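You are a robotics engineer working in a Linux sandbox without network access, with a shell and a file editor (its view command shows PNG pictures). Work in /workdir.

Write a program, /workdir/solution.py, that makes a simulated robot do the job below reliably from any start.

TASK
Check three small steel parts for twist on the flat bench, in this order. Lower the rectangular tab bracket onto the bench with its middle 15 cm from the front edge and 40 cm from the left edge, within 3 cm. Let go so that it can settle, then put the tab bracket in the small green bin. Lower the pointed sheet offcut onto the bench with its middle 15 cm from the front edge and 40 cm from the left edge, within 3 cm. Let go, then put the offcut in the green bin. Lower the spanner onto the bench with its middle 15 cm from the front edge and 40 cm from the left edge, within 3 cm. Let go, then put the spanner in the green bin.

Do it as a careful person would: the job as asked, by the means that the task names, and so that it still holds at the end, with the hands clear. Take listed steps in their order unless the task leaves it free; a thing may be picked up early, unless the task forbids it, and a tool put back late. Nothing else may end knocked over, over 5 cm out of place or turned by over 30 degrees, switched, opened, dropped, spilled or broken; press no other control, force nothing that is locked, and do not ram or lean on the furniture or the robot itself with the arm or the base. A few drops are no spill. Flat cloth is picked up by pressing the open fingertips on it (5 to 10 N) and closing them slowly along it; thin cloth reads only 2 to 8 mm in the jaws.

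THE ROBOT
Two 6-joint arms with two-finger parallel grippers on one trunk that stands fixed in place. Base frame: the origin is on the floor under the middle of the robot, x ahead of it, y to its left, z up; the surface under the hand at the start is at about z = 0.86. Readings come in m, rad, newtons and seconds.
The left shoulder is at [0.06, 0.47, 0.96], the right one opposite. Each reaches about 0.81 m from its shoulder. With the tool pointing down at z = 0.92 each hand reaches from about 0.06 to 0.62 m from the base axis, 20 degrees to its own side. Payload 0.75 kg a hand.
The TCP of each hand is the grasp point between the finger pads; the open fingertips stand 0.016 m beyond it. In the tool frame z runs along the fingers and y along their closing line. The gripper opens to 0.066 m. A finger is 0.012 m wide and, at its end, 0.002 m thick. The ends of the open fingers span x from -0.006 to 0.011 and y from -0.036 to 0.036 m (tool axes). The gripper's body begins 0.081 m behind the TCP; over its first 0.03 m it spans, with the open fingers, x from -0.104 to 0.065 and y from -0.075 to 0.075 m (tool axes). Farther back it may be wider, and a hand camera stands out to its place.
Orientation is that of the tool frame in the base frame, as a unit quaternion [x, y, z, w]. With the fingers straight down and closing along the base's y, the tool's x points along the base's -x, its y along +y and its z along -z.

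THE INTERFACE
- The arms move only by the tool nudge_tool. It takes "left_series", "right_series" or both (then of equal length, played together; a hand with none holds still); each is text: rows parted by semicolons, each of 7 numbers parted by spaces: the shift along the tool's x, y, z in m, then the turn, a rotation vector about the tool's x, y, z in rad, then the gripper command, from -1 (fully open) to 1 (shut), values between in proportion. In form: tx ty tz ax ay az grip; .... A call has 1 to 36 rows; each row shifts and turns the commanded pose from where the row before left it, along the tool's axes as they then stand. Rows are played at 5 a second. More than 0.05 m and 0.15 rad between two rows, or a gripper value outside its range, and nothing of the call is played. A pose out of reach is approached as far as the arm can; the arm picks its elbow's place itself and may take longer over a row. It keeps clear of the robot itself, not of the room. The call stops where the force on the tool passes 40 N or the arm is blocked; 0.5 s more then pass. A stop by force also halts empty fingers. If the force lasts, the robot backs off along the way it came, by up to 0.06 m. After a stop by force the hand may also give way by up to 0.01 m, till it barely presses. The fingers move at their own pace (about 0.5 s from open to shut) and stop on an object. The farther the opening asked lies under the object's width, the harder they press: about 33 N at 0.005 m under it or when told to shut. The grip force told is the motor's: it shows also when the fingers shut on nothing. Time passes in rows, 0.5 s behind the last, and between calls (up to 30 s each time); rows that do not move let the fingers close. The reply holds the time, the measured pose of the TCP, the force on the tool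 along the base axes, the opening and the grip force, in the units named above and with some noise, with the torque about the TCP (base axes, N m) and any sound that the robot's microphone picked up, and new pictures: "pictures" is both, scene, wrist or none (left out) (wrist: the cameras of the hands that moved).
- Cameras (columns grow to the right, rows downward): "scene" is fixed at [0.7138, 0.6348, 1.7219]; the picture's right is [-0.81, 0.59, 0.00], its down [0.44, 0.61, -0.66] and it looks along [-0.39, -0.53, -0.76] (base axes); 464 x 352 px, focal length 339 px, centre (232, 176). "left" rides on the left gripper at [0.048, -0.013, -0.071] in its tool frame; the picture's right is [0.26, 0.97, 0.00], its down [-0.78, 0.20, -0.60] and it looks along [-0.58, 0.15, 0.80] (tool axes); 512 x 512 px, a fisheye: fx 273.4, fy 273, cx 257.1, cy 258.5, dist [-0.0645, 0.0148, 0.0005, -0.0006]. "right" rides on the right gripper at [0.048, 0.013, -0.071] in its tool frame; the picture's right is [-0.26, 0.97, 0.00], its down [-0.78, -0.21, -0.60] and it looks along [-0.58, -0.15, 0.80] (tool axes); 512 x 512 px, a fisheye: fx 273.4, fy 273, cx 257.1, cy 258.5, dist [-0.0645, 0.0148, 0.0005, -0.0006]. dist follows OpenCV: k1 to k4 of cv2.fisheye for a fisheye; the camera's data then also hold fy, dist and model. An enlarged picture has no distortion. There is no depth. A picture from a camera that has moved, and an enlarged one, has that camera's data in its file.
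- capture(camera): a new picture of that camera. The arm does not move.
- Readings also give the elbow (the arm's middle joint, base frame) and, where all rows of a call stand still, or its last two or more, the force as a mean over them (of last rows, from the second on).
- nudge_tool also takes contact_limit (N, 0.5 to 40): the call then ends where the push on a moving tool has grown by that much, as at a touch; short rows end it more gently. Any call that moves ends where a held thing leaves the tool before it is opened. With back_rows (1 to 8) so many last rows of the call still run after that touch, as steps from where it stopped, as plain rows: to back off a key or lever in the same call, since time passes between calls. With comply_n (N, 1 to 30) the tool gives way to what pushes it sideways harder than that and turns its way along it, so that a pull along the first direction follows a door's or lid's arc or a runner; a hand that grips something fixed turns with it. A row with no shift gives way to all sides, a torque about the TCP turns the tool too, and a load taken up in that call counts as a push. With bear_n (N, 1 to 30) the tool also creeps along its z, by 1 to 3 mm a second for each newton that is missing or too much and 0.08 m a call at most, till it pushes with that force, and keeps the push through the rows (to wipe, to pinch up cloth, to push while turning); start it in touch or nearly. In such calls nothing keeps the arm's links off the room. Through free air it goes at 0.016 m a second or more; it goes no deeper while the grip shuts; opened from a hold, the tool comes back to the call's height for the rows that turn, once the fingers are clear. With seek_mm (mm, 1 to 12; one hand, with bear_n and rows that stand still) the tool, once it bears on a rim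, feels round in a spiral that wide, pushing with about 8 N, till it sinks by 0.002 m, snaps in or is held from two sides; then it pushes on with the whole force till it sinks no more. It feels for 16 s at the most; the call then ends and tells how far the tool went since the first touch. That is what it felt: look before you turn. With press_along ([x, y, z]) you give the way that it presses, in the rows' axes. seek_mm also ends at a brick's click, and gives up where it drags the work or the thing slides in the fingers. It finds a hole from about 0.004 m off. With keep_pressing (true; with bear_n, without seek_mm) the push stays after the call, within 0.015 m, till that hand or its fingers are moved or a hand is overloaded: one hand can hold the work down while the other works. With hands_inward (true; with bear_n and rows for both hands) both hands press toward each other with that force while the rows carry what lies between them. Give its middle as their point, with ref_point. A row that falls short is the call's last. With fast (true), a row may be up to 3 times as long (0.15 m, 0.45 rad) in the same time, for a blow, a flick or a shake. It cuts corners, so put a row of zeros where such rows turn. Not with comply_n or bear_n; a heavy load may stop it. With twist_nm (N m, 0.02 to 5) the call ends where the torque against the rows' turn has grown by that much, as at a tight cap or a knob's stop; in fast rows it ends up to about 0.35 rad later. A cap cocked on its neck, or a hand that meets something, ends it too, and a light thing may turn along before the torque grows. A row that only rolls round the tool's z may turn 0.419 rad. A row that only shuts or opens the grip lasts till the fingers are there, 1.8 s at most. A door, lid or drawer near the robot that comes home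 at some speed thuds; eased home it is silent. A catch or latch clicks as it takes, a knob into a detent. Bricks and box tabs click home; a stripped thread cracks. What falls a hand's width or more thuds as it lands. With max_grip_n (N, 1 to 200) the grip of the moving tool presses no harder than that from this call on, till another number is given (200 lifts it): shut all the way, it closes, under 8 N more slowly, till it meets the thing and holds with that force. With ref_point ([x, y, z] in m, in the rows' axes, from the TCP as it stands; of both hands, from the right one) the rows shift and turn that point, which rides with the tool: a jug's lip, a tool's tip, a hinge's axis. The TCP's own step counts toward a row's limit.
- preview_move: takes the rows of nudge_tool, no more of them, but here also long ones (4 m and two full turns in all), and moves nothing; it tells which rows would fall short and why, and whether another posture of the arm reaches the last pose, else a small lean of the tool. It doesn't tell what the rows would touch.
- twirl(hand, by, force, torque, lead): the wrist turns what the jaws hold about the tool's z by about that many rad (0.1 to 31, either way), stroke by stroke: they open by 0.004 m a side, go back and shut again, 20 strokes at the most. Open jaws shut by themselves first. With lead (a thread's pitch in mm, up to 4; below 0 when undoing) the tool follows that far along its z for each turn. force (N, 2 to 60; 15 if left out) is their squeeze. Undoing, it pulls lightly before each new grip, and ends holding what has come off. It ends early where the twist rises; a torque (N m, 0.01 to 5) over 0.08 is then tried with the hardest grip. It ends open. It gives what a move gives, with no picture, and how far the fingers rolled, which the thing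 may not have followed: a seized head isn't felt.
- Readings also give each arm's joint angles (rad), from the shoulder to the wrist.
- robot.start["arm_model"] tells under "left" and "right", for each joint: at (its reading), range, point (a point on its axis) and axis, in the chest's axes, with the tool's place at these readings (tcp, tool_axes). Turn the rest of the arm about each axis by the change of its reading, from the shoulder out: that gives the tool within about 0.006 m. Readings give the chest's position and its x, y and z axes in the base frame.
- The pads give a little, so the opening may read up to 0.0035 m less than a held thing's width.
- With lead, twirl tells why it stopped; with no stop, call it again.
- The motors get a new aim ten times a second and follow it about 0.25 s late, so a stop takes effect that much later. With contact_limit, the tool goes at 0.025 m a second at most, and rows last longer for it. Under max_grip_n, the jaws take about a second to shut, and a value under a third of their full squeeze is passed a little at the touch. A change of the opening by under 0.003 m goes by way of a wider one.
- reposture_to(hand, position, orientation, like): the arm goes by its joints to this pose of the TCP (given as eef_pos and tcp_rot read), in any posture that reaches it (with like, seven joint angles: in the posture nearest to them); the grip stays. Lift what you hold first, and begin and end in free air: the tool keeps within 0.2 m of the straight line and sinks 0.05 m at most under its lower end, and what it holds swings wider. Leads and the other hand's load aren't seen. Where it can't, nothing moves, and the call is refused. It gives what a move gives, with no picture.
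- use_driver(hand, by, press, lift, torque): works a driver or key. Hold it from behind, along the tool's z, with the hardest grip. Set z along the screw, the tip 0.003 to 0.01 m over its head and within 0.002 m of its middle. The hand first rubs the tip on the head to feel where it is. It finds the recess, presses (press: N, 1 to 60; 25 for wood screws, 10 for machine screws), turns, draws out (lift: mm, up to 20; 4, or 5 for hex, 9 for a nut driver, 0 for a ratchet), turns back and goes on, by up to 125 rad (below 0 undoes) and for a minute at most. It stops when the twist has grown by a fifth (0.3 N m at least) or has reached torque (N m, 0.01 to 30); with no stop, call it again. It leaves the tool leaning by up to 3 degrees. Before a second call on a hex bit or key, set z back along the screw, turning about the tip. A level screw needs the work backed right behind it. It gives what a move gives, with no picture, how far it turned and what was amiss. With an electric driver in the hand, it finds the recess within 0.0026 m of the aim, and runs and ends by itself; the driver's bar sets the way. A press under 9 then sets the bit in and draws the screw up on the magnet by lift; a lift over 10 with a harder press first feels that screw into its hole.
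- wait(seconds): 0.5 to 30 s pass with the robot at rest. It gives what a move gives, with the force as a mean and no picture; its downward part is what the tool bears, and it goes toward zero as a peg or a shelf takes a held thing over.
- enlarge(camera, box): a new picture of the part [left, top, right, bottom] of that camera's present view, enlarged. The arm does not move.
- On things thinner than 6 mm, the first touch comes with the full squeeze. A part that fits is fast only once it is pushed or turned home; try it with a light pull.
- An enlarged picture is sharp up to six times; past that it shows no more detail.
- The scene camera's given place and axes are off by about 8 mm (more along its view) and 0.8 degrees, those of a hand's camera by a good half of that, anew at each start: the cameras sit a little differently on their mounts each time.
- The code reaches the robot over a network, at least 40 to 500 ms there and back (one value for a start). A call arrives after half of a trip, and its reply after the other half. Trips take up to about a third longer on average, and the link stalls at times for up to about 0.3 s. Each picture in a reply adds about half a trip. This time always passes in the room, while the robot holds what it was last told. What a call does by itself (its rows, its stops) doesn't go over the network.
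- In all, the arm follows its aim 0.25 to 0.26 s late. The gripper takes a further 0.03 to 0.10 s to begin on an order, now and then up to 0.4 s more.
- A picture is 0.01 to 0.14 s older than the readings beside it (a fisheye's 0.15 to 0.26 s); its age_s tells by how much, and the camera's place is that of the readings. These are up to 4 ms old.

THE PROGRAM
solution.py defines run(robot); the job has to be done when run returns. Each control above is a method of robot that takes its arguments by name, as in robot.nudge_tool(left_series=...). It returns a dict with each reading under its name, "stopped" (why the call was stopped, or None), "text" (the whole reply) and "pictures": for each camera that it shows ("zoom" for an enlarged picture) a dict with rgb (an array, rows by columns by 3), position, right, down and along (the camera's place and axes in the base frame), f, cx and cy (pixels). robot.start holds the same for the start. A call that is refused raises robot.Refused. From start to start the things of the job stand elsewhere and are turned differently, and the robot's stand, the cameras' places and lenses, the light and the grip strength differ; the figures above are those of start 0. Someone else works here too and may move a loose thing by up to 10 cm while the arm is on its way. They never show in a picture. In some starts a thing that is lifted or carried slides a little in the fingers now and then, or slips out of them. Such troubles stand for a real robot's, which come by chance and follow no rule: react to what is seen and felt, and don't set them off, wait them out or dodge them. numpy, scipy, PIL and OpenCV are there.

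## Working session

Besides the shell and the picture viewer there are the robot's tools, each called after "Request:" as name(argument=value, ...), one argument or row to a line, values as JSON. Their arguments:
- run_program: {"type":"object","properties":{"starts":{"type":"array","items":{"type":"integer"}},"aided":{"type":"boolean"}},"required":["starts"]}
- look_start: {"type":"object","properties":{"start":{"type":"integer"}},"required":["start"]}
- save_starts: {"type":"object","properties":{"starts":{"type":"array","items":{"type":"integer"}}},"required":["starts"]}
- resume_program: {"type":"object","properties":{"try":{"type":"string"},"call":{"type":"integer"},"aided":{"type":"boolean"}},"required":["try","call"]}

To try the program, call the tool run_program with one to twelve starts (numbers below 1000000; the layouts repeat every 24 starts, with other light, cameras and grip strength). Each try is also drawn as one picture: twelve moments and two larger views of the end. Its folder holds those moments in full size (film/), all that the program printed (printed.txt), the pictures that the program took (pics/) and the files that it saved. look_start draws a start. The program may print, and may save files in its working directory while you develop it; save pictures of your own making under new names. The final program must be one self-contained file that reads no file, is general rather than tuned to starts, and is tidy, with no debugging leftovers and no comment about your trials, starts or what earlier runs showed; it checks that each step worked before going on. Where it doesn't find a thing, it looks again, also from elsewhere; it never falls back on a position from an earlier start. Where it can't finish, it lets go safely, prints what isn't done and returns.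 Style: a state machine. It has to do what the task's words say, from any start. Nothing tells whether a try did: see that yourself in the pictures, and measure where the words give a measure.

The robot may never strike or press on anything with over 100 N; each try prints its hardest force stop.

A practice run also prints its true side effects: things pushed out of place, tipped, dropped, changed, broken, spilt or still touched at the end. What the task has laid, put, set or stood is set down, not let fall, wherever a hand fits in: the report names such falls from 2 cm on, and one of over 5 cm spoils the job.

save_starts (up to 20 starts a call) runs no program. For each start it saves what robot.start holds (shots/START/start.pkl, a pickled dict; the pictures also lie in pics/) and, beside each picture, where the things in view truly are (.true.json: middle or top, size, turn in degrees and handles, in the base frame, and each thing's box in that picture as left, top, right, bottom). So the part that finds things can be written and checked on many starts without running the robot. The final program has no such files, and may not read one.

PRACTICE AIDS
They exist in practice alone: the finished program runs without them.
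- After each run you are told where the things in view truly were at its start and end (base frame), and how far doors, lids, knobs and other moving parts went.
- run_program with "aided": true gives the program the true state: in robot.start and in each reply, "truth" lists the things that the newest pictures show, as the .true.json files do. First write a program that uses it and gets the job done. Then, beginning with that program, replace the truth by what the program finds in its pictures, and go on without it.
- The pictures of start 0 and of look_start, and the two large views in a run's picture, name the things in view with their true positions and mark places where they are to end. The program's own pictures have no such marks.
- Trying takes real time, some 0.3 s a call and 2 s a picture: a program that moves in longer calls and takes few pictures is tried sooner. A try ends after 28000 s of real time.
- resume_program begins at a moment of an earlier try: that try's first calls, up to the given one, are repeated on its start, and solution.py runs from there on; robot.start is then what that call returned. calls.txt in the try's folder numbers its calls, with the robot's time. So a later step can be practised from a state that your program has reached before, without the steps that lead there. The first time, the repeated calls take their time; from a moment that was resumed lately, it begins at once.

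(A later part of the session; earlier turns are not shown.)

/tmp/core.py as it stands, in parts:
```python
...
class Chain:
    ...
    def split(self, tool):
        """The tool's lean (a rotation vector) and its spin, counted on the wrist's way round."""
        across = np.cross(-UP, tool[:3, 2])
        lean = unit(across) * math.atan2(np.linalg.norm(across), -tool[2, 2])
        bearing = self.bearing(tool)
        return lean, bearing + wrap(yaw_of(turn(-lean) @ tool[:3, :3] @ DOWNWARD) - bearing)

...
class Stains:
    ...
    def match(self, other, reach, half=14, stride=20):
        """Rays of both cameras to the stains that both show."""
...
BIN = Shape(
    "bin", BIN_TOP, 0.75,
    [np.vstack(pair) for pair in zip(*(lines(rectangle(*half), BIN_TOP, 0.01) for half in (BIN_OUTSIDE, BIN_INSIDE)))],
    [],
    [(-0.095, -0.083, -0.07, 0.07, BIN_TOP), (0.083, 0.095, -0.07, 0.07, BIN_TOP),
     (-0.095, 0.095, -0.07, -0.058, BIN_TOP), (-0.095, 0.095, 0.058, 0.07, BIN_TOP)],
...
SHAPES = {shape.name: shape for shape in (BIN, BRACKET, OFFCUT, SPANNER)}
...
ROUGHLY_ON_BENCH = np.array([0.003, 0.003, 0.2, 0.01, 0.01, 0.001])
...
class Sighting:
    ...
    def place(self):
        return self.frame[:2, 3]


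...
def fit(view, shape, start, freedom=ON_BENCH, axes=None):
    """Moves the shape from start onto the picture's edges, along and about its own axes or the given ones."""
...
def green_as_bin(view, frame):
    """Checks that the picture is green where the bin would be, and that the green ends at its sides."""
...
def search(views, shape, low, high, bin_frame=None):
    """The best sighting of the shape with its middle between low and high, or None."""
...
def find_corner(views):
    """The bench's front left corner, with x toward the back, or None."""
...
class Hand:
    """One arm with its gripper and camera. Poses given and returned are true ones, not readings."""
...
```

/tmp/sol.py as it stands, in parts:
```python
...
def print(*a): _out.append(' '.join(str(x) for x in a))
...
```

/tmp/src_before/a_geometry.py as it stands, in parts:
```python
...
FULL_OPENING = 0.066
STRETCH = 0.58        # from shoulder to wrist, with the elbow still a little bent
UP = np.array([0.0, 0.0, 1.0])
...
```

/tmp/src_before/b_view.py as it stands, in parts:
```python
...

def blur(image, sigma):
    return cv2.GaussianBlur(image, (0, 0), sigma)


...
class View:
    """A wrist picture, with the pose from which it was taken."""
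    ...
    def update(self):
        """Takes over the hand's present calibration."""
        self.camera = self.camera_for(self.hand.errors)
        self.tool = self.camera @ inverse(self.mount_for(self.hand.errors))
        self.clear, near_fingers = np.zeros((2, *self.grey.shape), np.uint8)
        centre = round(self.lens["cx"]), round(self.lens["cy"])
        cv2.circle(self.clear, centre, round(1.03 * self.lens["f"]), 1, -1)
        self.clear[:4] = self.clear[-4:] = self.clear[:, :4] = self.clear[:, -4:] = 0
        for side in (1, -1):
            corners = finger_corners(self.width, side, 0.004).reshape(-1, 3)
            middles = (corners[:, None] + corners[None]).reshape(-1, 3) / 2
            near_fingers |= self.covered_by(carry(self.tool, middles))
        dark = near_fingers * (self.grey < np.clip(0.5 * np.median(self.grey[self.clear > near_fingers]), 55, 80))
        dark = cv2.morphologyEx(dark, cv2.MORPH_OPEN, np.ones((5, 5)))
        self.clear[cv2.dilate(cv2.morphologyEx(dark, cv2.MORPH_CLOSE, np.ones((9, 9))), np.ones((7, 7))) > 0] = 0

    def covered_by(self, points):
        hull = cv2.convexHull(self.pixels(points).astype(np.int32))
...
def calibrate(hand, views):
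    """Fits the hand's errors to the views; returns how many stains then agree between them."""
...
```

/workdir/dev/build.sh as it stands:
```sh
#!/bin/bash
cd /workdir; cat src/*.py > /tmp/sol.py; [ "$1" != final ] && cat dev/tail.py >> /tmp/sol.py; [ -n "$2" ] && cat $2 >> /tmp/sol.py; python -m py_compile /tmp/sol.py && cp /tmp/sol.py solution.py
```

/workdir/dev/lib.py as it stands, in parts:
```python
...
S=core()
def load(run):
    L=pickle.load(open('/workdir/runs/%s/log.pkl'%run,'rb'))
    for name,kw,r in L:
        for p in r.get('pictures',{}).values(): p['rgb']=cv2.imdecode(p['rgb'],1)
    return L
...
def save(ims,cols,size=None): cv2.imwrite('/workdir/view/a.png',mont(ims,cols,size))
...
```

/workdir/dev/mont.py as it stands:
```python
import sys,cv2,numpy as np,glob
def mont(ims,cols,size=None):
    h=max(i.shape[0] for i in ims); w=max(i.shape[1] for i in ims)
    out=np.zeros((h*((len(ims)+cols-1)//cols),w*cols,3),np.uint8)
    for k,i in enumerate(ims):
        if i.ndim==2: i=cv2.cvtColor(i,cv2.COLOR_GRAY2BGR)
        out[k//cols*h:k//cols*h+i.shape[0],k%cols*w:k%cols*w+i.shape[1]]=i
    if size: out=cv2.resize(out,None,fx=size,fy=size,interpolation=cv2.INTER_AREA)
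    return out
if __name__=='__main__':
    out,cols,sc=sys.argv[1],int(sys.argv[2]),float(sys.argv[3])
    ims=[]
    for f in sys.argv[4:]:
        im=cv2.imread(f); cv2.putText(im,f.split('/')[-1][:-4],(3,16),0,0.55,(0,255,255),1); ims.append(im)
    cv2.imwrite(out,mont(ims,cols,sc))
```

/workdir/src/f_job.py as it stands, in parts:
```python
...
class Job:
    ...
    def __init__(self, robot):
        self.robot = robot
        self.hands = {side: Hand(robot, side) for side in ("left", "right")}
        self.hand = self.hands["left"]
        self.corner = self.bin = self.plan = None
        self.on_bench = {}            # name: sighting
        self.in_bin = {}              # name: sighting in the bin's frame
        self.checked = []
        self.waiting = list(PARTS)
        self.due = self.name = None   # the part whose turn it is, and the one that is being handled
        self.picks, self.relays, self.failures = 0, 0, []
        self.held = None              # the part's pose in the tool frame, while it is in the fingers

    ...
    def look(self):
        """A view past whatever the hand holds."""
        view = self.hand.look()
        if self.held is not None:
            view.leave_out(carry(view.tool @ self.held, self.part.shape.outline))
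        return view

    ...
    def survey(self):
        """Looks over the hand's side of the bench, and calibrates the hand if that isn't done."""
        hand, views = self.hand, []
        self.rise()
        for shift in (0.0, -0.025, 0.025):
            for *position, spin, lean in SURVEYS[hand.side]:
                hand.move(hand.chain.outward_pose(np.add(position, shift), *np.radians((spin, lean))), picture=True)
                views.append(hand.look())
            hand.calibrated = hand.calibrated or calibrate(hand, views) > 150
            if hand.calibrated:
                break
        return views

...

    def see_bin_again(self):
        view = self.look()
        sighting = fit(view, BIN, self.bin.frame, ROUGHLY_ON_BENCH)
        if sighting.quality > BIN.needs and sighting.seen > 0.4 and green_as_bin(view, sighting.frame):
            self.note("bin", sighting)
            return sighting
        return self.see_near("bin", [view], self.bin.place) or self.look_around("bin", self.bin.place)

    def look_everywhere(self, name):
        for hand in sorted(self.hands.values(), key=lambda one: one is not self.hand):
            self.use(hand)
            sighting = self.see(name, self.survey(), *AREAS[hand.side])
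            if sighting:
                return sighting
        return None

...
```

View /workdir/view/a.png

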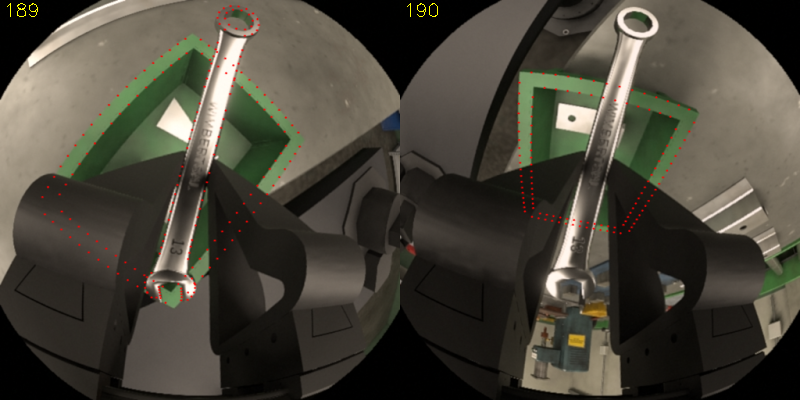

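```bash
cd /workdir/dev && cat > slide2.py <<'E'
import glob,re,sys,numpy as np
# per carry: reading-based tip height at pick touch and at set-down touch
R={}
for f in sorted(sum([glob.glob('../runs/%s_*/trace.txt'%a) for a in sys.argv[1:]],[])):
    out=[]
    for l in open(f):
        m=re.match(r'\[(\d+)\] (\w+) (\w+) (\w)',l)
        if m: st=m.groups()
        if l.startswith('    plan'): purpose=l.split()[2]; lean=int(re.search(r'lean (\d+)',l).group(1))
        if l.startswith('    touch'):
            tip=float(re.search(r'tip (\S+)',l).group(1))
            if st[1]=='grasp': t0=tip
            elif st[1]=='set_down' and purpose!='bin': out.append('%s%d:%+.1f'%(st[2][0],lean,tip-t0)); R.setdefault(st[2],[]).append((round(tip-t0,1),lean,f.split('/')[2]))
    if any(k in f for k in ('start9/','start30/','start114/')): print(f.split('/')[2],' '.join(out))
for k,v in R.items(): print(k,len(v),np.percentile([x[0] for x in v],[5,25,50,75,95]).round(1),sorted(v)[-5:])
E
python slide2.py 014 015 017 023; for r in 017_start9 023_start114 015_start30; do echo $r; awk '/^\[/{n=substr($3,1,1); s=$2} /^\[.* grasp/{printf "\n"} /in hand/ && n!="s" {printf "%s %s %s [%s %s %s %s %s %s %s] | ", n,$3,$5,$7,$8,$9,$10,$11,$12,$13}' ../runs/$r/trace.txt; echo; done | cut -c1-260
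```

```text
014_start9 b0:+5.3 o0:+0.3 s0:+0.3 s0:-0.5
015_start30 b0:+0.0 o0:+1.3 s0:+0.1
017_start9 s0:-0.3 s0:-0.4 b0:+0.0 o0:+1.3 s0:+0.1 s0:-0.6
023_start114 b0:+0.1 o0:+0.2 s0:+1.0
bracket 48 [-0.9 -0.3  0.   0.3  4.5] [(0.8, 0, '017_start4'), (3.8, 0, '015_start23'), (4.9, 0, '023_start96'), (5.3, 0, '014_start9'), (5.4, 0, '023_start103')]
offcut 45 [-0.6 -0.2  0.2  0.3  0.9] [(0.7, 0, '014_start0'), (0.7, 0, '023_start99'), (0.9, 0, '023_start103'), (1.3, 0, '015_start30'), (1.3, 0, '017_start9')]
spanner 64 [-1.  -0.4 -0.   0.2  2.3] [(1.4, 0, '015_start23'), (2.5, 0, '015_start34'), (3.5, 0, '017_start23'), (4.0, 0, '023_start96'), (47.1, 7, '014_start4')]
017_start9



b q1.00 0.0016 [[0. 0. 0. 0. 0. 0.] h] | b q1.00 0.0016 [[0. 0. 0. 0. 0. 0.] h] | b q1.00 0.0016 [[0. 0. 0. 0. 0. 0.] h] | 
b q0.73 0.0308 [[ 0. 1.1 0.2 0.2 1.4 -0.4]] | b q0.91 0.0308 [[ 0. -0.7 0.4 -0.8 1.3 -1.] | b q0.53 0.0308 [[ 0. -0.7 0.4 -0.8 1.3 -1.] | 
o q0.67 0.0012 [[ 0.1 -0.6 -0.3 -0.2 0.4 -0.1]] | o q0.93 0.0012 [[ 0.1 1.6 -0.6 0.5 0.9 0.] | o q1.00 0.0012 [[ 0.2 0.6 -0.9 0.5 0.5 -0.6]] | 
o q0.67 0.0012 [[ 0. -5. 0. -0.6 0.8 -0.3]] | o q0.98 0.0012 [[-0. -2.9 0.2 -0.9 1.2 -0.2] h] | o q0.32 0.0016 [[-0. -2.9 0.2 -0.9 1.2 -0.2] h] | 




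023_start114

b q1.00 0.0015 [[0. 0. 0. 0. 0. 0.] h] | b q1.00 0.0015 [[0. 0. 0. 0. 0. 0.] h] | b q1.00 0.0015 [[0. 0. 0. 0. 0. 0.] h] | 
b q0.98 0.0015 [[-0. -0.5 0. -1.2 0.5 -0. ]] | b q0.83 0.0015 [[-0. -0.5 0. -1.2 0.5 -0. ]] | b q0.57 0.0015 [[-0. -1.2 -0. 1.7 0.6 0.1] h] | 
o q1.00 0.0015 [[ 0.1 -0.9 -0. 0.1 -0.7 -0.5]] | o q1.00 0.0015 [[ 0.1 -0.8 -0. 0.3 -1. -0.7]] | o q1.00 0.0015 [[ 0.1 -0.7 -0. 0.1 -1. -0.8]] | 
o q0.64 0.0015 [[-0. -2.4 0. -0.3 -0.3 0. ]] | o q0.94 0.0015 [[ 0.1 -7.3 0.1 -2.5 -1.8 0.8]] | o q0.89 0.0015 [[-0.1 -4.5 0.4 -2.9 -0.6 -0.3] h] | 



015_start30

b q1.00 0.0016 [[0. 0. 0. 0. 0. 0.] h] | b q0.97 0.0016 [[0. 0. 0. 0. 0. 0.] h] | b q1.00 0.0016 [[0. 0. 0. 0. 0. 0.] h] | 
b q1.00 0.0016 [[ 0. 0. 0. -0. 0. -0.]] | b q0.98 0.0016 [[ 0. 0. 0. -0. 0. -0.]] | b q1.00 0.0016 [[ 0. 0. 0. -0. 0. -0.]] | 
o q0.96 0.0014 [[-0.1 3.1 0. 0.8 0.4 0.5] h] | o q0.96 0.0014 [[-0.1 3.4 0. 0.3 0.6 0.7] h] | o q1.00 0.0014 [[-0. 2.8 -0.2 0.4 0.1 0.4] h] | 
o q0.81 0.0014 [[-0.1 0. 0.1 0.3 0.8 0.4] h] | o q1.00 0.0014 [[-0.1 0.2 0.1 1.7 1.4 0.8] h] | o q1.00 0.0014 [[-0.1 0.1 0. 2.4 1.3 0.8] h] | 
```

```bash
cd /workdir && for r in 023_start96 023_start103 014_start9 015_start23 017_start23; do echo "== $r"; awk '/^\[/{n=$3; s=$2} /^\[.* grasp/{printf "\n%s:",substr(n,1,3)} /touch/{for(i=1;i<=NF;i++) if($i=="tip") printf " tip %s",$(i+1)} /in hand/ {printf " (%s w%s)", $3,$5*1000}' runs/$r/trace.txt; echo; done | cut -c1-150
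```

```text
== 023_start96

bra: tip 2.6 (q1.00 w1.6) (q1.00 w1.6) tip 2.7 (q1.00 w1.6)
bra: tip 2.5 (q0.67 w1.6) (q0.74 w1.6) tip 7.4 (q0.88 w1.6)
bra: tip 5.1 (q0.95 w1.6) (q0.88 w1.6) (q1.00 w1.6) (q1.00 w1.6) tip 11.4 (q1.00 w1.6)
off: tip 2.8 (q0.94 w1.4) (q0.94 w1.4) tip 2.6 (q1.00 w1.4)
off: tip 2.4 (q0.67 w1.4) (q0.62 w1.4) tip 2.9 (q0.67 w1.4)
off: tip 4.5 (q0.89 w1.4) (q0.97 w1.4) tip 8.9 (q0.84 w1.4)
spa: tip 0.2 (q0.80 w12.7) (q0.88 w12.7) tip 0.2 (q0.86 w12.7)
spa: tip 0.2 (q0.77 w12.6) (q0.82 w12.6) tip 4.2 (q0.79 w12.6)
spa: tip 3.3 (q0.92 w12.6) (q0.83 w12.6) tip 10.0 (q0.85 w12.6)
== 023_start103

bra: tip 1.0 (q0.96 w1.4) (q0.96 w1.4) tip 6.4 (q0.96 w1.4)
bra: tip 4.9 (q0.70 w1.4) (q0.86 w1.4) tip 9.5 (q0.88 w1.4)
off: tip 0.6 (q0.98 w1.4) (q0.98 w1.4) tip 1.5 (q1.00 w1.4)
off: tip 2.4 (q0.64 w1.4) (q0.80 w1.4) tip 7.0 (q0.96 w1.4)
spa: tip -0.7 (q0.71 w12.6) (q0.70 w12.6) tip -1.6 (q0.65 w12.6)
spa: tip 0.7 (q0.71 w12.6) (q0.95 w12.6) tip 10.6 (q0.42 w12.6)
== 014_start9

bra: tip 2.6 (1.0 w1.6) (0.92 w1.6) tip 7.9 (0.92 w1.6)
bra: tip 3.0 (0.9 w31.2) (0.95 w31.2) tip 7.6 (0.48 w31.2)
off: tip 2.3 (1.0 w1.2) (1.0 w1.2) tip 2.6 (1.0 w1.2)
off: tip 3.6 (0.67 w1.2) (0.73 w1.2) tip 9.6 (0.74 w1.6)
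spa: tip 0.2 (0.65 w12.4) (0.68 w12.4) tip 0.5 (0.72 w12.4)
spa: tip 0.3 (0.69 w12.4) (0.63 w12.4) tip -0.2 (0.57 w12.4)
spa: tip 2.4 (0.8 w12.8) (0.45 w12.8) tip 12.1 (0.82 w12.8)
== 015_start23

bra: tip 1.3 (q1.00 w1.4) (q1.00 w1.4) tip 5.1 (q1.00 w1.4)
bra: tip 0.8 (q1.00 w1.4) (q0.92 w1.4) tip 1.0 (q1.00 w1.4)
bra: tip 5.5 (q1.00 w1.4) (q1.00 w1.4) tip 10.8 (q1.00 w1.4)
off: tip 1.3 (q0.94 w1.4) (q1.00 w1.4) tip 1.1 (q0.96 w1.4)
off: tip 1.6 (q0.89 w1.4) (q0.88 w1.4) tip 27.7 (q0.71 w1.4)
spa: tip -1.8 (q0.68 w12.6) (q0.73 w12.6) tip -0.4 (q0.59 w12.6)
spa: tip -1.3 (q0.59 w12.6) (q0.43 w12.6) tip -1.7 (q0.55 w12.6)
spa: tip 3.5 (q0.83 w13.3) (q0.64 w13.3) tip 14.1 (q0.81 w13.3)
== 017_start23

spa: tip -1.6 (q0.90 w12.6) (q0.81 w12.6) tip 1.9 (q0.89 w12.6)
spa: tip -1.2 (q0.76 w12.6) (q0.70 w12.6) tip -1.4 (q0.60 w12.6)
bra: tip 1.8 (q1.00 w1.4) (q1.00 w1.4) tip 1.1 (q1.00 w1.4)
bra: tip 1.0 (q1.00 w1.4) (q1.00 w1.4) tip 1.0 (q1.00 w1.4)
bra: tip 3.5 (q0.87 w1.4) (q1.00 w1.4) tip 9.0 (q1.00 w1.4)
off: tip 1.9 (q0.94 w1.4) (q1.00 w1.4) tip 1.3 (q0.96 w1.4)
off: tip 1.7 (q1.00 w1.4) (q0.93 w1.4) tip 9.1 (q0.78 w1.4)
spa: tip -1.5 (q0.77 w12.6) (q0.98 w12.6) tip -1.3 (q0.73 w12.6)
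spa: tip -1.1 (q0.69 w12.6) (q0.70 w12.6) tip -1.4 (q0.81 w12.6)
spa: tip 1.5 (q0.90 w12.6) (q0.96 w12.6) tip 11.3 (q0.78 w12.6)
```

```bash
cd /workdir && python - <<'E'
p='src/f_job.py'; s=open(p).read()
def rep(a,b):
    global s
    assert s.count(a)==1,(s.count(a),a); s=s.replace(a,b)
rep('''    def see_bin_again(self):
        view = self.look()
        sighting = fit(view, BIN, self.bin.frame, ROUGHLY_ON_BENCH)
        if sighting.quality > BIN.needs and sighting.seen > 0.4 and green_as_bin(view, sighting.frame):
''','''    def see_bin_again(self):
        """Refines the bin's place from the sides that the fingers leave in view, or else looks for it."""
        view = self.look()
        sighting = fit(view, BIN, self.bin.frame, ROUGHLY_ON_BENCH)
        matches = sighting.quality > BIN.needs or sighting.quality * sighting.seen > 0.45
        if matches and green_as_bin(view, sighting.frame):
''')
open(p,'w').write(s)
E
grep -h "fit bin" runs/023_*/trace.txt runs/017_*/trace.txt runs/016_*/trace.txt | awk '{print $4,$3}' | sort | awk '{a[$1]=a[$1]" "substr($2,2)} END{for(k in a) print k,a[k]}' | cut -c1-420; grep -h -A3 "fit bin q0\.[0-7]" runs/023_*/trace.txt runs/017_*/trace.txt | grep -E "fit bin|search bin" | cut -c1-100
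```

```text
s0.25  0.96 1.00
s0.75  0.13 0.16 0.29 0.65 0.69 0.86 0.88 0.88 0.88 0.88 0.89 0.89 0.89 0.89 0.90 0.92 0.92 0.92 0.93 0.93 0.93 0.94 0.94 0.94 0.95 0.95 0.96 0.96 0.96 0.96 0.96 0.97 0.97 0.97 0.97 0.97 0.97 0.97 0.98 0.98 0.98 0.98 0.98 0.98 0.98 0.98 0.98 0.99 1.00 1.00 1.00 1.00 1.00 1.00 1.00 1.00 1.00 1.00 1.00 1.00 1.00 1.00 1.00 1.00
s1.00  0.85 0.90 0.93 0.93 0.94 0.95 0.95 0.96 0.96 0.97 0.98 0.99 0.99 0.99 0.99 1.00
s0.50  0.27 0.55 0.62 0.74 0.82 0.87 0.88 0.88 0.89 0.91 0.91 0.92 0.93 0.94 0.94 0.95 0.96 0.97 0.97 0.97 0.98 0.98 0.98 0.98 1.00 1.00 1.00 1.00 1.00 1.00 1.00 1.00 1.00 1.00
    fit bin q0.74 s0.50 [-0.   0.   0.1  0.4  0.1  0.2]
    search bin 1 None
    search bin 1 [ 0.4103 -0.072 ] -12 q0.93 s0.75 0
    fit bin q0.69 s0.75 [-0.1 -0.   0.2  1.2 -1.3  3. ]
    search bin 1 None
    search bin 1 [ 0.3112 -0.1402] 114 q0.89 s0.75 0
    fit bin q0.16 s0.75 [ 0.  -0.  -1.9  2.9  3.  -1.1]
    search bin 1 None
    search bin 1 [ 0.3899 -0.1351] -169 q0.99 s0.75 0
    fit bin q0.65 s0.75 [-0.   0.  -0.2  1.6  0.3 -2.5]
    search bin 1 [ 0.3844 -0.1368] -169 q0.96 s0.75 0
    fit bin q0.62 s0.50 [-0.  -0.  -0.6  2.7  4.2  0.8]
    search bin 1 None
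    search bin 1 [ 0.4019 -0.1309] 110 q0.99 s0.75 0
```

```bash
cd /workdir && python - <<'E'
p='src/f_job.py'; s=open(p).read()
a='''        matches = sighting.quality > BIN.needs or sighting.quality * sighting.seen > 0.45
        if matches and green_as_bin(view, sighting.frame):
'''
assert a in s
s=s.replace(a,'''        if sighting.quality > BIN.needs - 0.2 * sighting.seen and green_as_bin(view, sighting.frame):
''')
open(p,'w').write(s)
E
for r in 96 119 100; do echo == $r; grep -vE "^    (fit|lower|in hand|cal)" runs/023_start$r/trace.txt | grep -B7 -A3 -E "try_again|\] find|plan_anew" | cut -c1-140; done; grep -c "] grasp" runs/023_start100/trace.txt; grep -E "plan |settled" runs/023_start100/trace.txt | cut -c1-110;  grep -h settled runs/023_*/trace.txt | awk '{print $5}' | sort -n | tr '\n' ' '
```

```text
== 96
[0] start None l
    search bin 7 [ 0.4504 -0.1128] 11 q0.98 s0.75 0
    search bracket 7 None
    search offcut 7 None
    search spanner 7 [0.3976 0.4418] -91 q0.79 s1.00 0
[7] find bracket l
[7] look_everywhere bracket l
    search bracket 7 None
    search bracket 6 [0.365  0.2308] -90 q0.79 s1.00 0
--
    touch True 4 calls [ 1.  -0.7  0.4  0.9  2.3 -9.4] tip 5.1 F [7.6, 10.9, 8.2]
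[90] lift bracket r
[92] carry_over bracket r
[93] aim_at_bin bracket r
    search bin 1 None
[93] look_around bracket r
    search bin 1 [ 0.3899 -0.1351] -169 q0.99 s0.75 0
[94] plan_anew bracket r
[94] lift bracket r
[94] carry_over bracket r
[95] aim_at_bin bracket r
== 119
    search spanner 7 [0.5042 0.4269] -92 q0.77 s1.00 0
[7] choose bracket l
    plan left check cost 0.00 grip (0.0335, 0, 0.012) lean 0 open 0.025 goal [0.388 0.207] -90 cpu 0.1
[7] approach bracket l
    search bracket 1 [0.2529 0.3914] -90 q0.99 s1.00 0
[8] grasp bracket l
    search bracket 1 None
[9] try_again bracket l
[10] choose bracket l
    plan left check cost 0.10 grip (0.0335, 0, 0.012) lean 13 open 0.025 goal [0.388 0.207] -90 cpu 0.1
[10] approach bracket l
== 100
8
    plan left check cost 0.00 grip (0.0335, 0, 0.012) lean 0 open 0.025 goal [0.446 0.208] -90 cpu 0.1
the bracket has settled 8 mm from the check spot
    plan left bin cost 1.22 grip (0.0335, 0, 0.012) lean 18 open 0.025 goal [ 0.413 -0.063] 160 cpu 0.7
    plan left check cost 0.00 grip (-0.037, -0.0105, 0.007) lean 0 open 0.024 goal [0.446 0.208] -90 cpu 0.1
the offcut has settled 5 mm from the check spot
    plan left bin cost 1.07 grip (-0.037, -0.0105, 0.007) lean 26 open 0.024 goal [ 0.401 -0.14 ] -124 cpu 0.3
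    plan right bin cost 0.31 grip (-0.037, -0.0105, 0.007) lean 13 open 0.017 goal [ 0.399 -0.138] -124 cpu 8.
    plan right bin cost 0.14 grip (-0.037, -0.0105, 0.007) lean 7 open 0.024 goal [ 0.396 -0.14 ] -124 cpu 0.4
    plan left check cost 0.03 grip (0.004, 0, 0.003) lean 0 open 0.036 goal [0.446 0.208] -90 cpu 0.2
the spanner has settled 1 mm from the check spot
    plan left aside cost 0.91 grip (0.004, 0, 0.003) lean 0 open 0.036 goal [0.326 0.08 ] -105 cpu 1.2
    plan right bin cost 0.19 grip (0.004, 0, 0.003) lean 13 open 0.036 goal [ 0.389 -0.093] -140 cpu 1.3
0 0 1 1 1 1 1 1 1 1 2 2 2 2 2 2 2 2 3 3 3 3 3 4 4 4 5 5 5 6 6 7 7 7 8 9 
```

```bash
cd /workdir && awk '/offcut has settled/{f=1} /choose spanner/{f=0} f' runs/023_start100/trace.txt | cut -c1-150 | head -48; grep -A6 "^\[8\] grasp" runs/023_start119/trace.txt | cut -c1-120; sed -n 1,14p runs/023_start96/trace.txt | cut -c1-130; cd dev; python - <<'E'
from lib import *
ims=[]
for run,ks in (('023_start96',(3,4,5)),('023_start119',(9,))):
    L=load(run)
    for k in ks: ims.append(cv2.resize(np.ascontiguousarray(L[k][2]['pictures']['left']['rgb'][...,::-1]),(400,400),interpolation=cv2.INTER_AREA))
save(ims,4)
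E
```

```text
the offcut has settled 5 mm from the check spot
[92] choose offcut l
    plan left bin cost 1.07 grip (-0.037, -0.0105, 0.007) lean 26 open 0.024 goal [ 0.401 -0.14 ] -124 cpu 0.3
[92] approach offcut l
    search offcut 1 None
[93] look_around offcut l
    search offcut 1 [0.4441 0.2035] -90 q1.00 s1.00 0
[95] grasp offcut l
    fit offcut q0.83 s1.00 [-0.  -0.   0.2  0.4  0.   0. ]
    lower None 3 calls [-0.1 -0.1 -0.1 -0.8  1.2 -0.8] F [2.3, -4.1, 6.6]
    fit offcut q0.62 s1.00 [-0.   0.  -0.1  0.  -0.4  0. ]
    touch True 4 calls [ -0.3  -0.4  -0.3   0.1  -0.4 -10. ] tip 3.4 F [0.1, -1.1, 8.9]
    fit offcut q0.90 s1.00 [-0.   0.  -0.8  0.6 -0.2  0. ]
[106] lift offcut l
    in hand q0.82 s1.00 0.0013 32.9 [-0.   0.1  0.   4.4 -1.3  0. ] h 89
[108] carry_over offcut l
    in hand q0.87 s1.00 0.0013 33.3 [-0.1  1.3 -0.1  4.1 -1.4 -0.6] h 86
[109] aim_at_bin offcut l
    fit bin q1.00 s0.25 [ 0.  -0.   0.   0.4  0.3  0.8]
    search bin 1 None
[109] look_around offcut l
    search bin 1 None
    search bin 2 [ 0.3927 -0.0919] -109 q0.99 s0.75 0
    lower None 8 calls [-6.2 -3.9 -1.7 -0.3  0.2 -1.8] F [-13.1, 25.6, -3.9]
[119] set_down offcut l
    lower None 5 calls [-3.9 -2.2 -0.9 -0.   0.3 -0.8] F [-1.9, 4.0, 4.1]
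    touch True 3 calls [-0.5 -0.3 -0.1  0.6 -1.8 -8.9] tip 8.5 F [3.7, -5.9, 8.4]
    in hand q0.96 s1.00 0.0013 32.7 [-0.1  2.1 -0.3  3.7 -1.7 -1.3] h 8
[131] verify_in_bin offcut l
    fit bin q0.94 s0.50 [-0.  -0.   0.3 -2.9  0.   0.9]
    search offcut 1 None
[131] look_around offcut l
    search offcut 1 [ 0.3312 -0.1721] 46 q1.00 s0.67 0
[132] choose offcut l
    cal 410 [-0.2 -0.1  0.1  0.6  0.3 -1.7  0.1  0.1  0.  -0.  -1.3 -6. ]
    search bin 6 [ 0.3869 -0.0934] 71 q0.99 s1.00 0
    search offcut 6 [ 0.396  -0.1419] -125 q1.00 s1.00 0
    plan right bin cost 0.31 grip (-0.037, -0.0105, 0.007) lean 13 open 0.017 goal [ 0.399 -0.138] -124 cpu 8.5
[139] choose offcut r
    plan right bin cost 0.14 grip (-0.037, -0.0105, 0.007) lean 7 open 0.024 goal [ 0.396 -0.14 ] -124 cpu 0.4
[139] approach offcut r
    search offcut 1 [ 0.3962 -0.1429] -124 q0.93 s1.00 0
[140] grasp offcut r
    fit offcut q0.65 s1.00 [-0.   0.  -0.3  0.6  1.5  0. ]
    lower None 2 calls [-0.   0.  -0.1  0.  -0.4 -0.1] F [2.2, 3.0, 6.1]
    fit offcut q1.00 s0.33 [-0.   0.   0.  -1.  -1.1  0. ]
    touch True 4 calls [ 0.3 -0.1  0.2  0.5  0.8 -9.9] tip 8.5 F [-1.5, -2.1, 6.2]
    fit offcut q1.00 s0.33 [-0.   0.   0.1 -0.1 -0.5  0. ]
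[8] grasp bracket l
    fit bracket q0.25 s0.80 [-0.  -0.  -0.   0.6 -0.1  0. ]
    search bracket 1 None
[9] try_again bracket l
[10] choose bracket l
    plan left check cost 0.10 grip (0.0335, 0, 0.012) lean 13 open 0.025 goal [0.388 0.207] -90 cpu 0.1
[10] approach bracket l
[0] start None l
    cal 987 [-0.   0.  -0.1  0.  -0.8 -3.4 -0.4  0.2  0.3 -6.   0.5 -3. ]
    search bin 7 [ 0.4504 -0.1128] 11 q0.98 s0.75 0
    search bracket 7 None
    search offcut 7 None
    search spanner 7 [0.3976 0.4418] -91 q0.79 s1.00 0
[7] find bracket l
[7] look_everywhere bracket l
    search bracket 7 None
    cal 500 [ 1.1 -0.1  0.  -3.  -0.  -2.1  0.1 -0.1 -0.1 -0.1  0.  -1.3]
    search bracket 6 [0.365  0.2308] -90 q0.79 s1.00 0
[21] choose bracket r
    plan left check cost 0.00 grip (0.0335, 0, 0.012) lean 0 open 0.025 goal [0.444 0.206] -90 cpu 0.2
[22] approach bracket l
```

View /workdir/view/a.png

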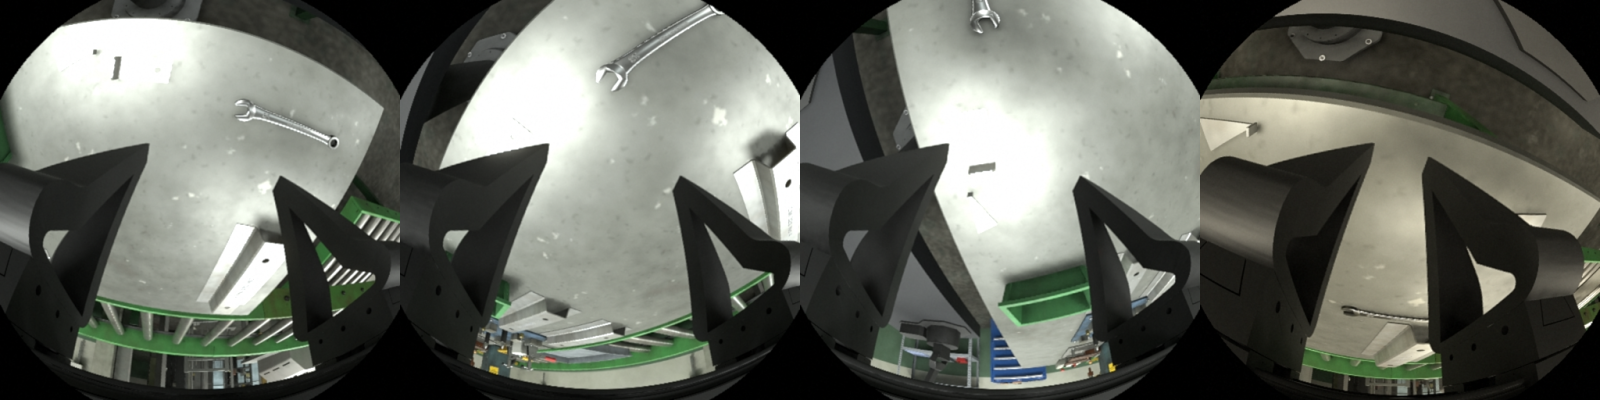

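```bash
cd /workdir && grep -E "^\[|search" runs/023_start96/trace.txt | sed -n '12,22p' | cut -c1-100; grep "search offcut" runs/023_start96/trace.txt | head -8; cd dev; python - <<'E'
from lib import *
L=load('023_start96'); ims=[]
for k in (1,2,6,7,19,20,21,23,24):
    P=L[k][2]['pictures']; im=cv2.resize(np.ascontiguousarray(list(P.values())[0]['rgb'][...,::-1]),(300,300),interpolation=cv2.INTER_AREA); cv2.putText(im,str(k),(3,16),0,.6,(0,255,255),1); ims.append(im)
ims.append(cv2.resize(np.ascontiguousarray(L[0][2]['pictures']['scene']['rgb'][...,::-1]),(300,300)))
save(ims,5)
E
```

```text
    search bracket 1 [0.3661 0.2301] -90 q1.00 s1.00 0
[23] grasp bracket l
[34] lift bracket l
[36] carry_over bracket l
    search offcut 1 None
    search spanner 1 None
[37] set_down bracket l
[48] verify_on_bench bracket l
    search bracket 1 [0.4419 0.2114] -90 q0.98 s1.00 0
[49] choose bracket l
[49] approach bracket l
    search offcut 7 None
    search offcut 1 None
    search offcut 1 [0.3519 0.1227] -90 q0.96 s1.00 0
    search offcut 1 [0.3531 0.121 ] -90 q1.00 s1.00 0
    search offcut 1 [0.4452 0.2022] -90 q1.00 s1.00 0
    search offcut 1 [0.4453 0.2023] -90 q1.00 s1.00 0
    search offcut 1 None
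    search offcut 1 None
```

View /workdir/view/a.png

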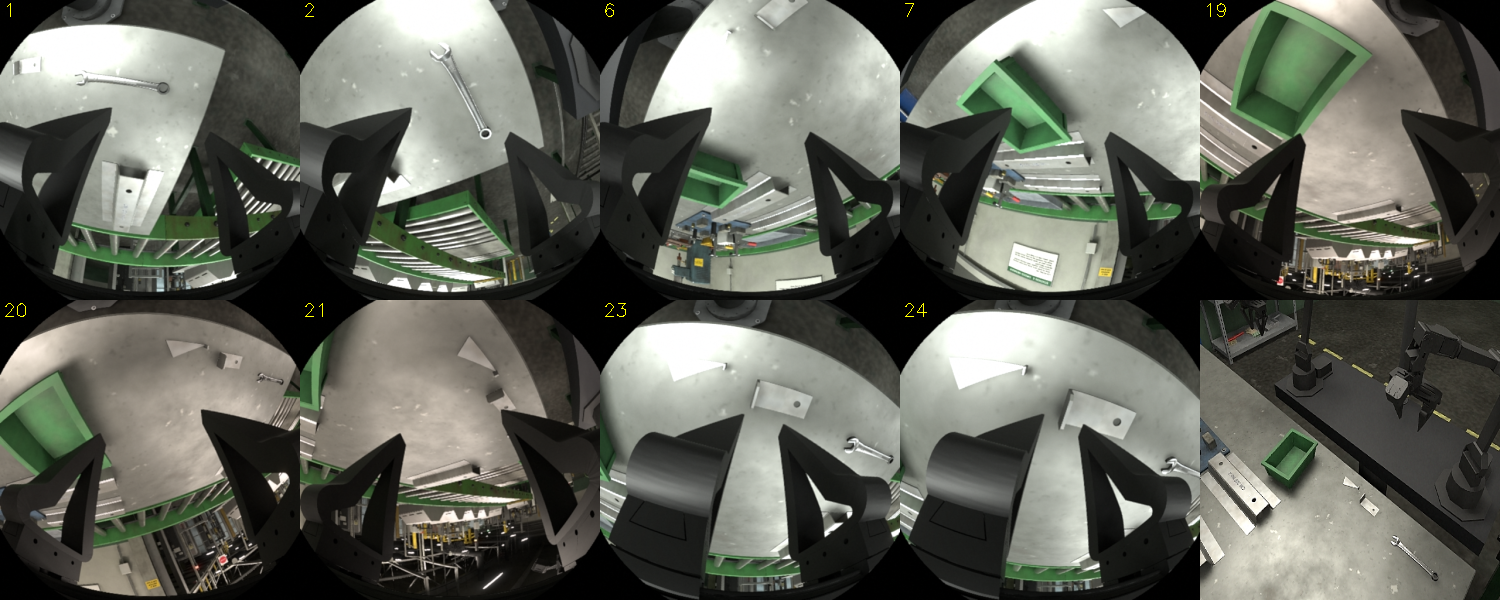

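```bash
cd /workdir && cp -r src /tmp/src_b2 && python - <<'E'
def edit(p,pairs):
    s=open(p).read()
    for a,b in pairs:
        assert s.count(a)==1,(s.count(a),a); s=s.replace(a,b)
    open(p,'w').write(s)
edit('src/b_view.py',[('''np.ones((9, 9))), np.ones((7, 7))) > 0] = 0
''','''np.ones((9, 9))), np.ones((7, 7))) > 0] = 0
        self.clear[cv2.erode(self.grey, np.ones((15, 15))) > GLARE] = 0
'''),('''def blur(image, sigma):''','''GLARE = 246            # the brightness from which a patch shows nothing


def blur(image, sigma):''')])
edit('src/f_job.py',[('''AREAS = ''','''SURVEY_SHIFTS = ((0, 0, 0), (-0.025, -0.05, -0.025), (0.02, 0.05, -0.025), (0.025, 0.0, 0.025))
AREAS = '''),
('''        self.corner = self.bin''','''        self.shifts = {side: itertools.cycle(SURVEY_SHIFTS) for side in self.hands}
        self.corner = self.bin'''),
('''"""Looks over the hand's side of the bench, and calibrates the hand if that isn't done."""''','''"""Looks over the hand's side of the bench, each time from other places, and calibrates the hand if need be."""'''),
('''        for shift in (0.0, -0.025, 0.025):''','''        for shift in itertools.islice(self.shifts[hand.side], 3):'''),
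('''        for hand in sorted(self.hands.values(), key=lambda one: one is not self.hand):''','''        for hand in 2 * sorted(self.hands.values(), key=lambda one: one is not self.hand):''')])
E
awk 'length>120' src/*.py; cd dev; cat > reg.py <<'E'
from lib import *
import multiprocessing as mp
cv2.setNumThreads(1)
def one(run):
    L=pickle.load(open('../runs/%s/log.pkl'%run,'rb'))[:8]
    for name,kw,r in L:
        for p in r.get('pictures',{}).values(): p['rgb']=cv2.imdecode(p['rgb'],1)
    E=pickle.load(open('../runs/%s/ev.pkl'%run,'rb'))
    class R: start=L[0][2]
    h=S.Hand(R,'left'); V=[S.View(h,r) for _,_,r in L[1:8]]; n=S.calibrate(h,V); c=S.find_corner(V); o='%s cal%d'%(run,n)
    for name in ('bin',)+S.PARTS:
        old=[e for e in E if e[3]==name and e[0]=='search'][0][4]
        s=S.search(V,S.SHAPES[name],(c[0,3]-.01,-.25),(.66,.66))
        d=s and old and 1e3*np.linalg.norm(s.place-old[1][:2,3])
        if not(s and old and d<1.5 and abs(s.quality-old[2])<.06): o+=' | %s old %s new %s d %s'%(name,old and round(old[2],2),s and (s.place.round(3),round(s.quality,2),s.seen),d and round(d,1))
    return o
if __name__=='__main__':
    runs=[os.path.basename(d) for a in sys.argv[1:] for d in sorted(glob.glob('../runs/%s_*'%a))]
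    with mp.Pool(2) as p:
        for o in p.imap(one,runs): print(o,flush=True)
E
timeout 570 python reg.py 023 017 015
```

```text
023_start100 cal1143
023_start103 cal1223
023_start105 cal1375
023_start106 cal990
023_start109 cal1086
023_start113 cal508 | spanner old 0.65 new (array([0.501, 0.386]), np.float64(0.67), 1.0) d 2.0
023_start114 cal1324
023_start116 cal1192
023_start119 cal1186
023_start96 cal989 | bracket old None new None d None | offcut old None new (array([0.353, 0.122]), np.float64(1.0), 1.0) d None
023_start97 cal1246
023_start99 cal1003
017_start1 cal1136
017_start23 cal1304
017_start4 cal534
017_start9 cal1256
015_start16 cal913 | bin old 0.96 new (array([ 0.43 , -0.041]), np.float64(0.96), 1.0) d 10.3 | bracket old 0.99 new (array([0.364, 0.395]), np.float64(0.99), 1.0) d 5.2 | offcut old 0.98 new (array([0.453, 0.145]), np.float64(0.98), 1.0) d 8.1 | spanner old 0.82 new (array([0.514, 0.514]), np.float64(0.71), 1.0) d 10.6
015_start18 cal865 | bin old 0.99 new (array([ 0.311, -0.139]), np.float64(0.96), 1.0) d 5.3 | bracket old 0.97 new (array([0.308, 0.322]), np.float64(0.95), 1.0) d 2.4 | offcut old 0.98 new (array([0.392, 0.105]), np.float64(0.98), 1.0) d 4.1 | spanner old 0.73 new (array([0.478, 0.382]), np.float64(0.87), 0.6666666666666666) d 1.5
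015_start19 cal857 | spanner old 0.72 new (array([0.452, 0.362]), np.float64(0.81), 1.0) d 0.6
015_start20 cal1101 | bin old 0.98 new (array([ 0.407, -0.064]), np.float64(0.98), 1.0) d 21.3 | bracket old 1.0 new (array([0.428, 0.294]), np.float64(1.0), 1.0) d 13.4 | offcut old 1.0 new (array([0.459, 0.122]), np.float64(1.0), 1.0) d 17.4 | spanner old 0.73 new (array([0.373, 0.528]), np.float64(0.82), 1.0) d 10.7
015_start21 cal893 | bin old 0.97 new (array([ 0.345, -0.037]), np.float64(0.97), 1.0) d 6.2 | bracket old 1.0 new (array([0.381, 0.36 ]), np.float64(1.0), 1.0) d 3.8 | offcut old 1.0 new (array([0.299, 0.195]), np.float64(1.0), 1.0) d 3.8 | spanner old 0.84 new (array([0.336, 0.526]), np.float64(0.87), 1.0) d 3.5
015_start22 cal1224 | bin old 1.0 new (array([ 0.374, -0.073]), np.float64(1.0), 1.0) d 18.2 | bracket old 0.98 new (array([0.316, 0.382]), np.float64(0.98), 1.0) d 7.9 | offcut old 1.0 new (array([0.347, 0.117]), np.float64(1.0), 1.0) d 13.3 | spanner old 0.74 new (array([0.388, 0.475]), np.float64(0.81), 1.0) d 10.0
015_start23 cal1319 | bin old 0.98 new (array([ 0.399, -0.136]), np.float64(0.98), 0.75) d 2.3 | spanner old 0.76 new (array([0.507, 0.428]), np.float64(0.8), 1.0) d 3.1
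015_start25 cal1113 | bin old 0.91 new (array([ 0.423, -0.071]), np.float64(0.91), 1.0) d 9.4 | bracket old 0.99 new (array([0.342, 0.333]), np.float64(0.99), 1.0) d 4.4 | offcut old 1.0 new (array([0.354, 0.109]), np.float64(1.0), 1.0) d 6.5 | spanner old 0.76 new (array([0.306, 0.484]), np.float64(0.84), 0.8333333333333334) d 3.4
015_start30 cal1102 | bin old 0.99 new (array([0.368, 0.008]), np.float64(0.99), 1.0) d 10.5 | bracket old 0.97 new (array([0.28, 0.4 ]), np.float64(0.97), 1.0) d 4.4 | offcut old 0.98 new (array([0.275, 0.254]), np.float64(0.98), 1.0) d 6.0 | spanner old 0.88 new (array([0.391, 0.407]), np.float64(0.87), 1.0) d 6.5
015_start34 cal1411 | bin old 1.0 new (array([ 0.35 , -0.115]), np.float64(1.0), 1.0) d 7.6 | bracket old 1.0 new (array([0.299, 0.258]), np.float64(1.0), 1.0) d 3.6 | offcut old 1.0 new (array([0.378, 0.07 ]), np.float64(1.0), 1.0) d 5.9 | spanner old 0.77 new (array([0.304, 0.501]), np.float64(0.83), 1.0) d 3.4
015_start4 cal521 | bin old 0.98 new (array([ 0.393, -0.096]), np.float64(0.97), 1.0) d 11.4 | bracket old 0.93 new (array([0.347, 0.25 ]), np.float64(0.93), 1.0) d 6.4 | offcut old 0.97 new (array([0.357, 0.148]), np.float64(0.97), 1.0) d 7.7 | spanner old 0.75 new (array([0.471, 0.385]), np.float64(0.8), 1.0) d 9.5
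015_start41 cal889 | bin old 0.98 new (array([ 0.483, -0.076]), np.float64(0.98), 1.0) d 3.1 | offcut old 1.0 new (array([0.341, 0.177]), np.float64(1.0), 1.0) d 1.7 | spanner old 0.7 new (array([0.499, 0.384]), np.float64(0.91), 1.0) d 2.9
```

```bash
cd /workdir && sed -i 's/^STRETCH = 0.58        #/STRETCH = 0.58         #/' src/a_geometry.py && dev/build.sh final && python -m pyflakes solution.py 2>&1 | head; python -m pycodestyle --max-line-length=120 solution.py 2>&1 | head; grep -nE "open\(|pickle|truth|json|start [0-9]|trial|debug" solution.py; wc -l solution.py; sed -n '/^# -* the job/,/def see_near/p' solution.py
```

```text
python3.13: No module named pyflakes
python3.13: No module named pycodestyle
1396 solution.py
# ---------------------------------------------------------------- the job

# Where each hand looks at the bench from: x, y, z, spin and lean in degrees.
SURVEYS = {
    "left": ((0.38, 0.50, 1.06, 0, 0), (0.40, 0.42, 1.02, 50, 0), (0.40, 0.32, 1.06, 0, 0), (0.42, 0.34, 1.00, -55, 0),
             (0.40, 0.26, 1.02, -110, 0), (0.40, 0.14, 1.02, -60, 10), (0.38, 0.04, 1.04, -35, 25)),
    "right": ((0.35, -0.30, 1.06, 0, 0), (0.38, -0.25, 1.03, 55, 0), (0.38, -0.15, 1.03, 110, 0),
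              (0.37, -0.06, 1.04, 60, 15), (0.36, 0.00, 1.04, 10, 25), (0.36, 0.06, 1.02, 60, 30))}
SURVEY_SHIFTS = ((0, 0, 0), (-0.025, -0.05, -0.025), (0.02, 0.05, -0.025), (0.025, 0.0, 0.025))
AREAS = {"left": ((0.2, -0.25), (0.66, 0.66)), "right": ((0.2, -0.45), (0.66, 0.25))}
PARKING = {"left": (0.30, 0.47, 1.12), "right": (0.30, -0.47, 1.12)}
HOVER = 0.085          # the fingertips' height on their way, clear of the bin
NEARBY = 0.125         # how far around its last place a thing is looked for
LAST_BIT = 0.011       # the height from which the hand feels its way down
EMPTY = 0.0006         # fingers that read less than this hold nothing
SETTLING = 1.5         # seconds
GOOD_PLAN = 1.8        # the cost up to which a plan is taken without looking for another way
MOST_PICKS, MOST_STATES = 12, 400


def moved(before, after):
    """How far the outline has moved between two sightings."""
    outline = before.shape.outline
    return np.linalg.norm(carry(before.frame, outline) - carry(after.frame, outline), axis=1).max()


def cheapest(plans, extra=lambda plan: 0):
    return min(filter(None, plans), key=lambda plan: plan.cost + extra(plan), default=None)


class Job:
    """The state machine. Each state does one step, checks it and returns the next state."""

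    def __init__(self, robot):
        self.robot = robot
        self.hands = {side: Hand(robot, side) for side in ("left", "right")}
        self.hand = self.hands["left"]
        self.shifts = {side: itertools.cycle(SURVEY_SHIFTS) for side in self.hands}
        self.corner = self.bin = self.plan = None
        self.on_bench = {}            # name: sighting
        self.in_bin = {}              # name: sighting in the bin's frame
        self.checked = []
        self.waiting = list(PARTS)
        self.due = self.name = None   # the part whose turn it is, and the one that is being handled
        self.picks, self.relays, self.failures = 0, 0, []
        self.held = None              # the part's pose in the tool frame, while it is in the fingers

    def run(self):
        state = self.start
        for _ in range(MOST_STATES):
            try:
                state = state()
            except (Stopped, self.robot.Refused) as trouble:
                print(f"a move was cut short: {trouble}")
                state = self.recover
            if state is None:
                break
        self.finish()

    # ---- what is known

    @property
    def part(self):
        return self.on_bench[self.name]

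    @property
    def spot(self):
        return self.corner @ flat_pose(SPOT_FROM_FRONT, -SPOT_FROM_LEFT, 0, 0)

    def others(self):
        binned = [replace(one, frame=self.bin.frame @ one.frame) for one in self.in_bin.values()]
        return binned + [one for name, one in self.on_bench.items() if name != self.name]

    def note(self, name, sighting):
        if name == "bin":
            yaw = yaw_of(sighting.frame)
            if self.bin and abs(wrap(yaw - yaw_of(self.bin.frame))) > math.pi / 2:
                yaw += math.pi
            self.bin = replace(sighting, frame=flat_pose(*sighting.place, yaw))
        else:
            self.on_bench[name] = sighting

    def see(self, name, views, low, high):
        low = np.clip(low, (self.corner[0, 3] - 0.01, -1), np.subtract(high, 0.01))
        sighting = search(views, SHAPES[name], low, high, self.bin.frame if self.bin else None)
        if sighting:
            self.note(name, sighting)
        return sighting

    def see_near(self, name, views, place, distance=NEARBY):
```

```bash
cd /workdir && dev/build.sh dev
```

```text
(no output)
```

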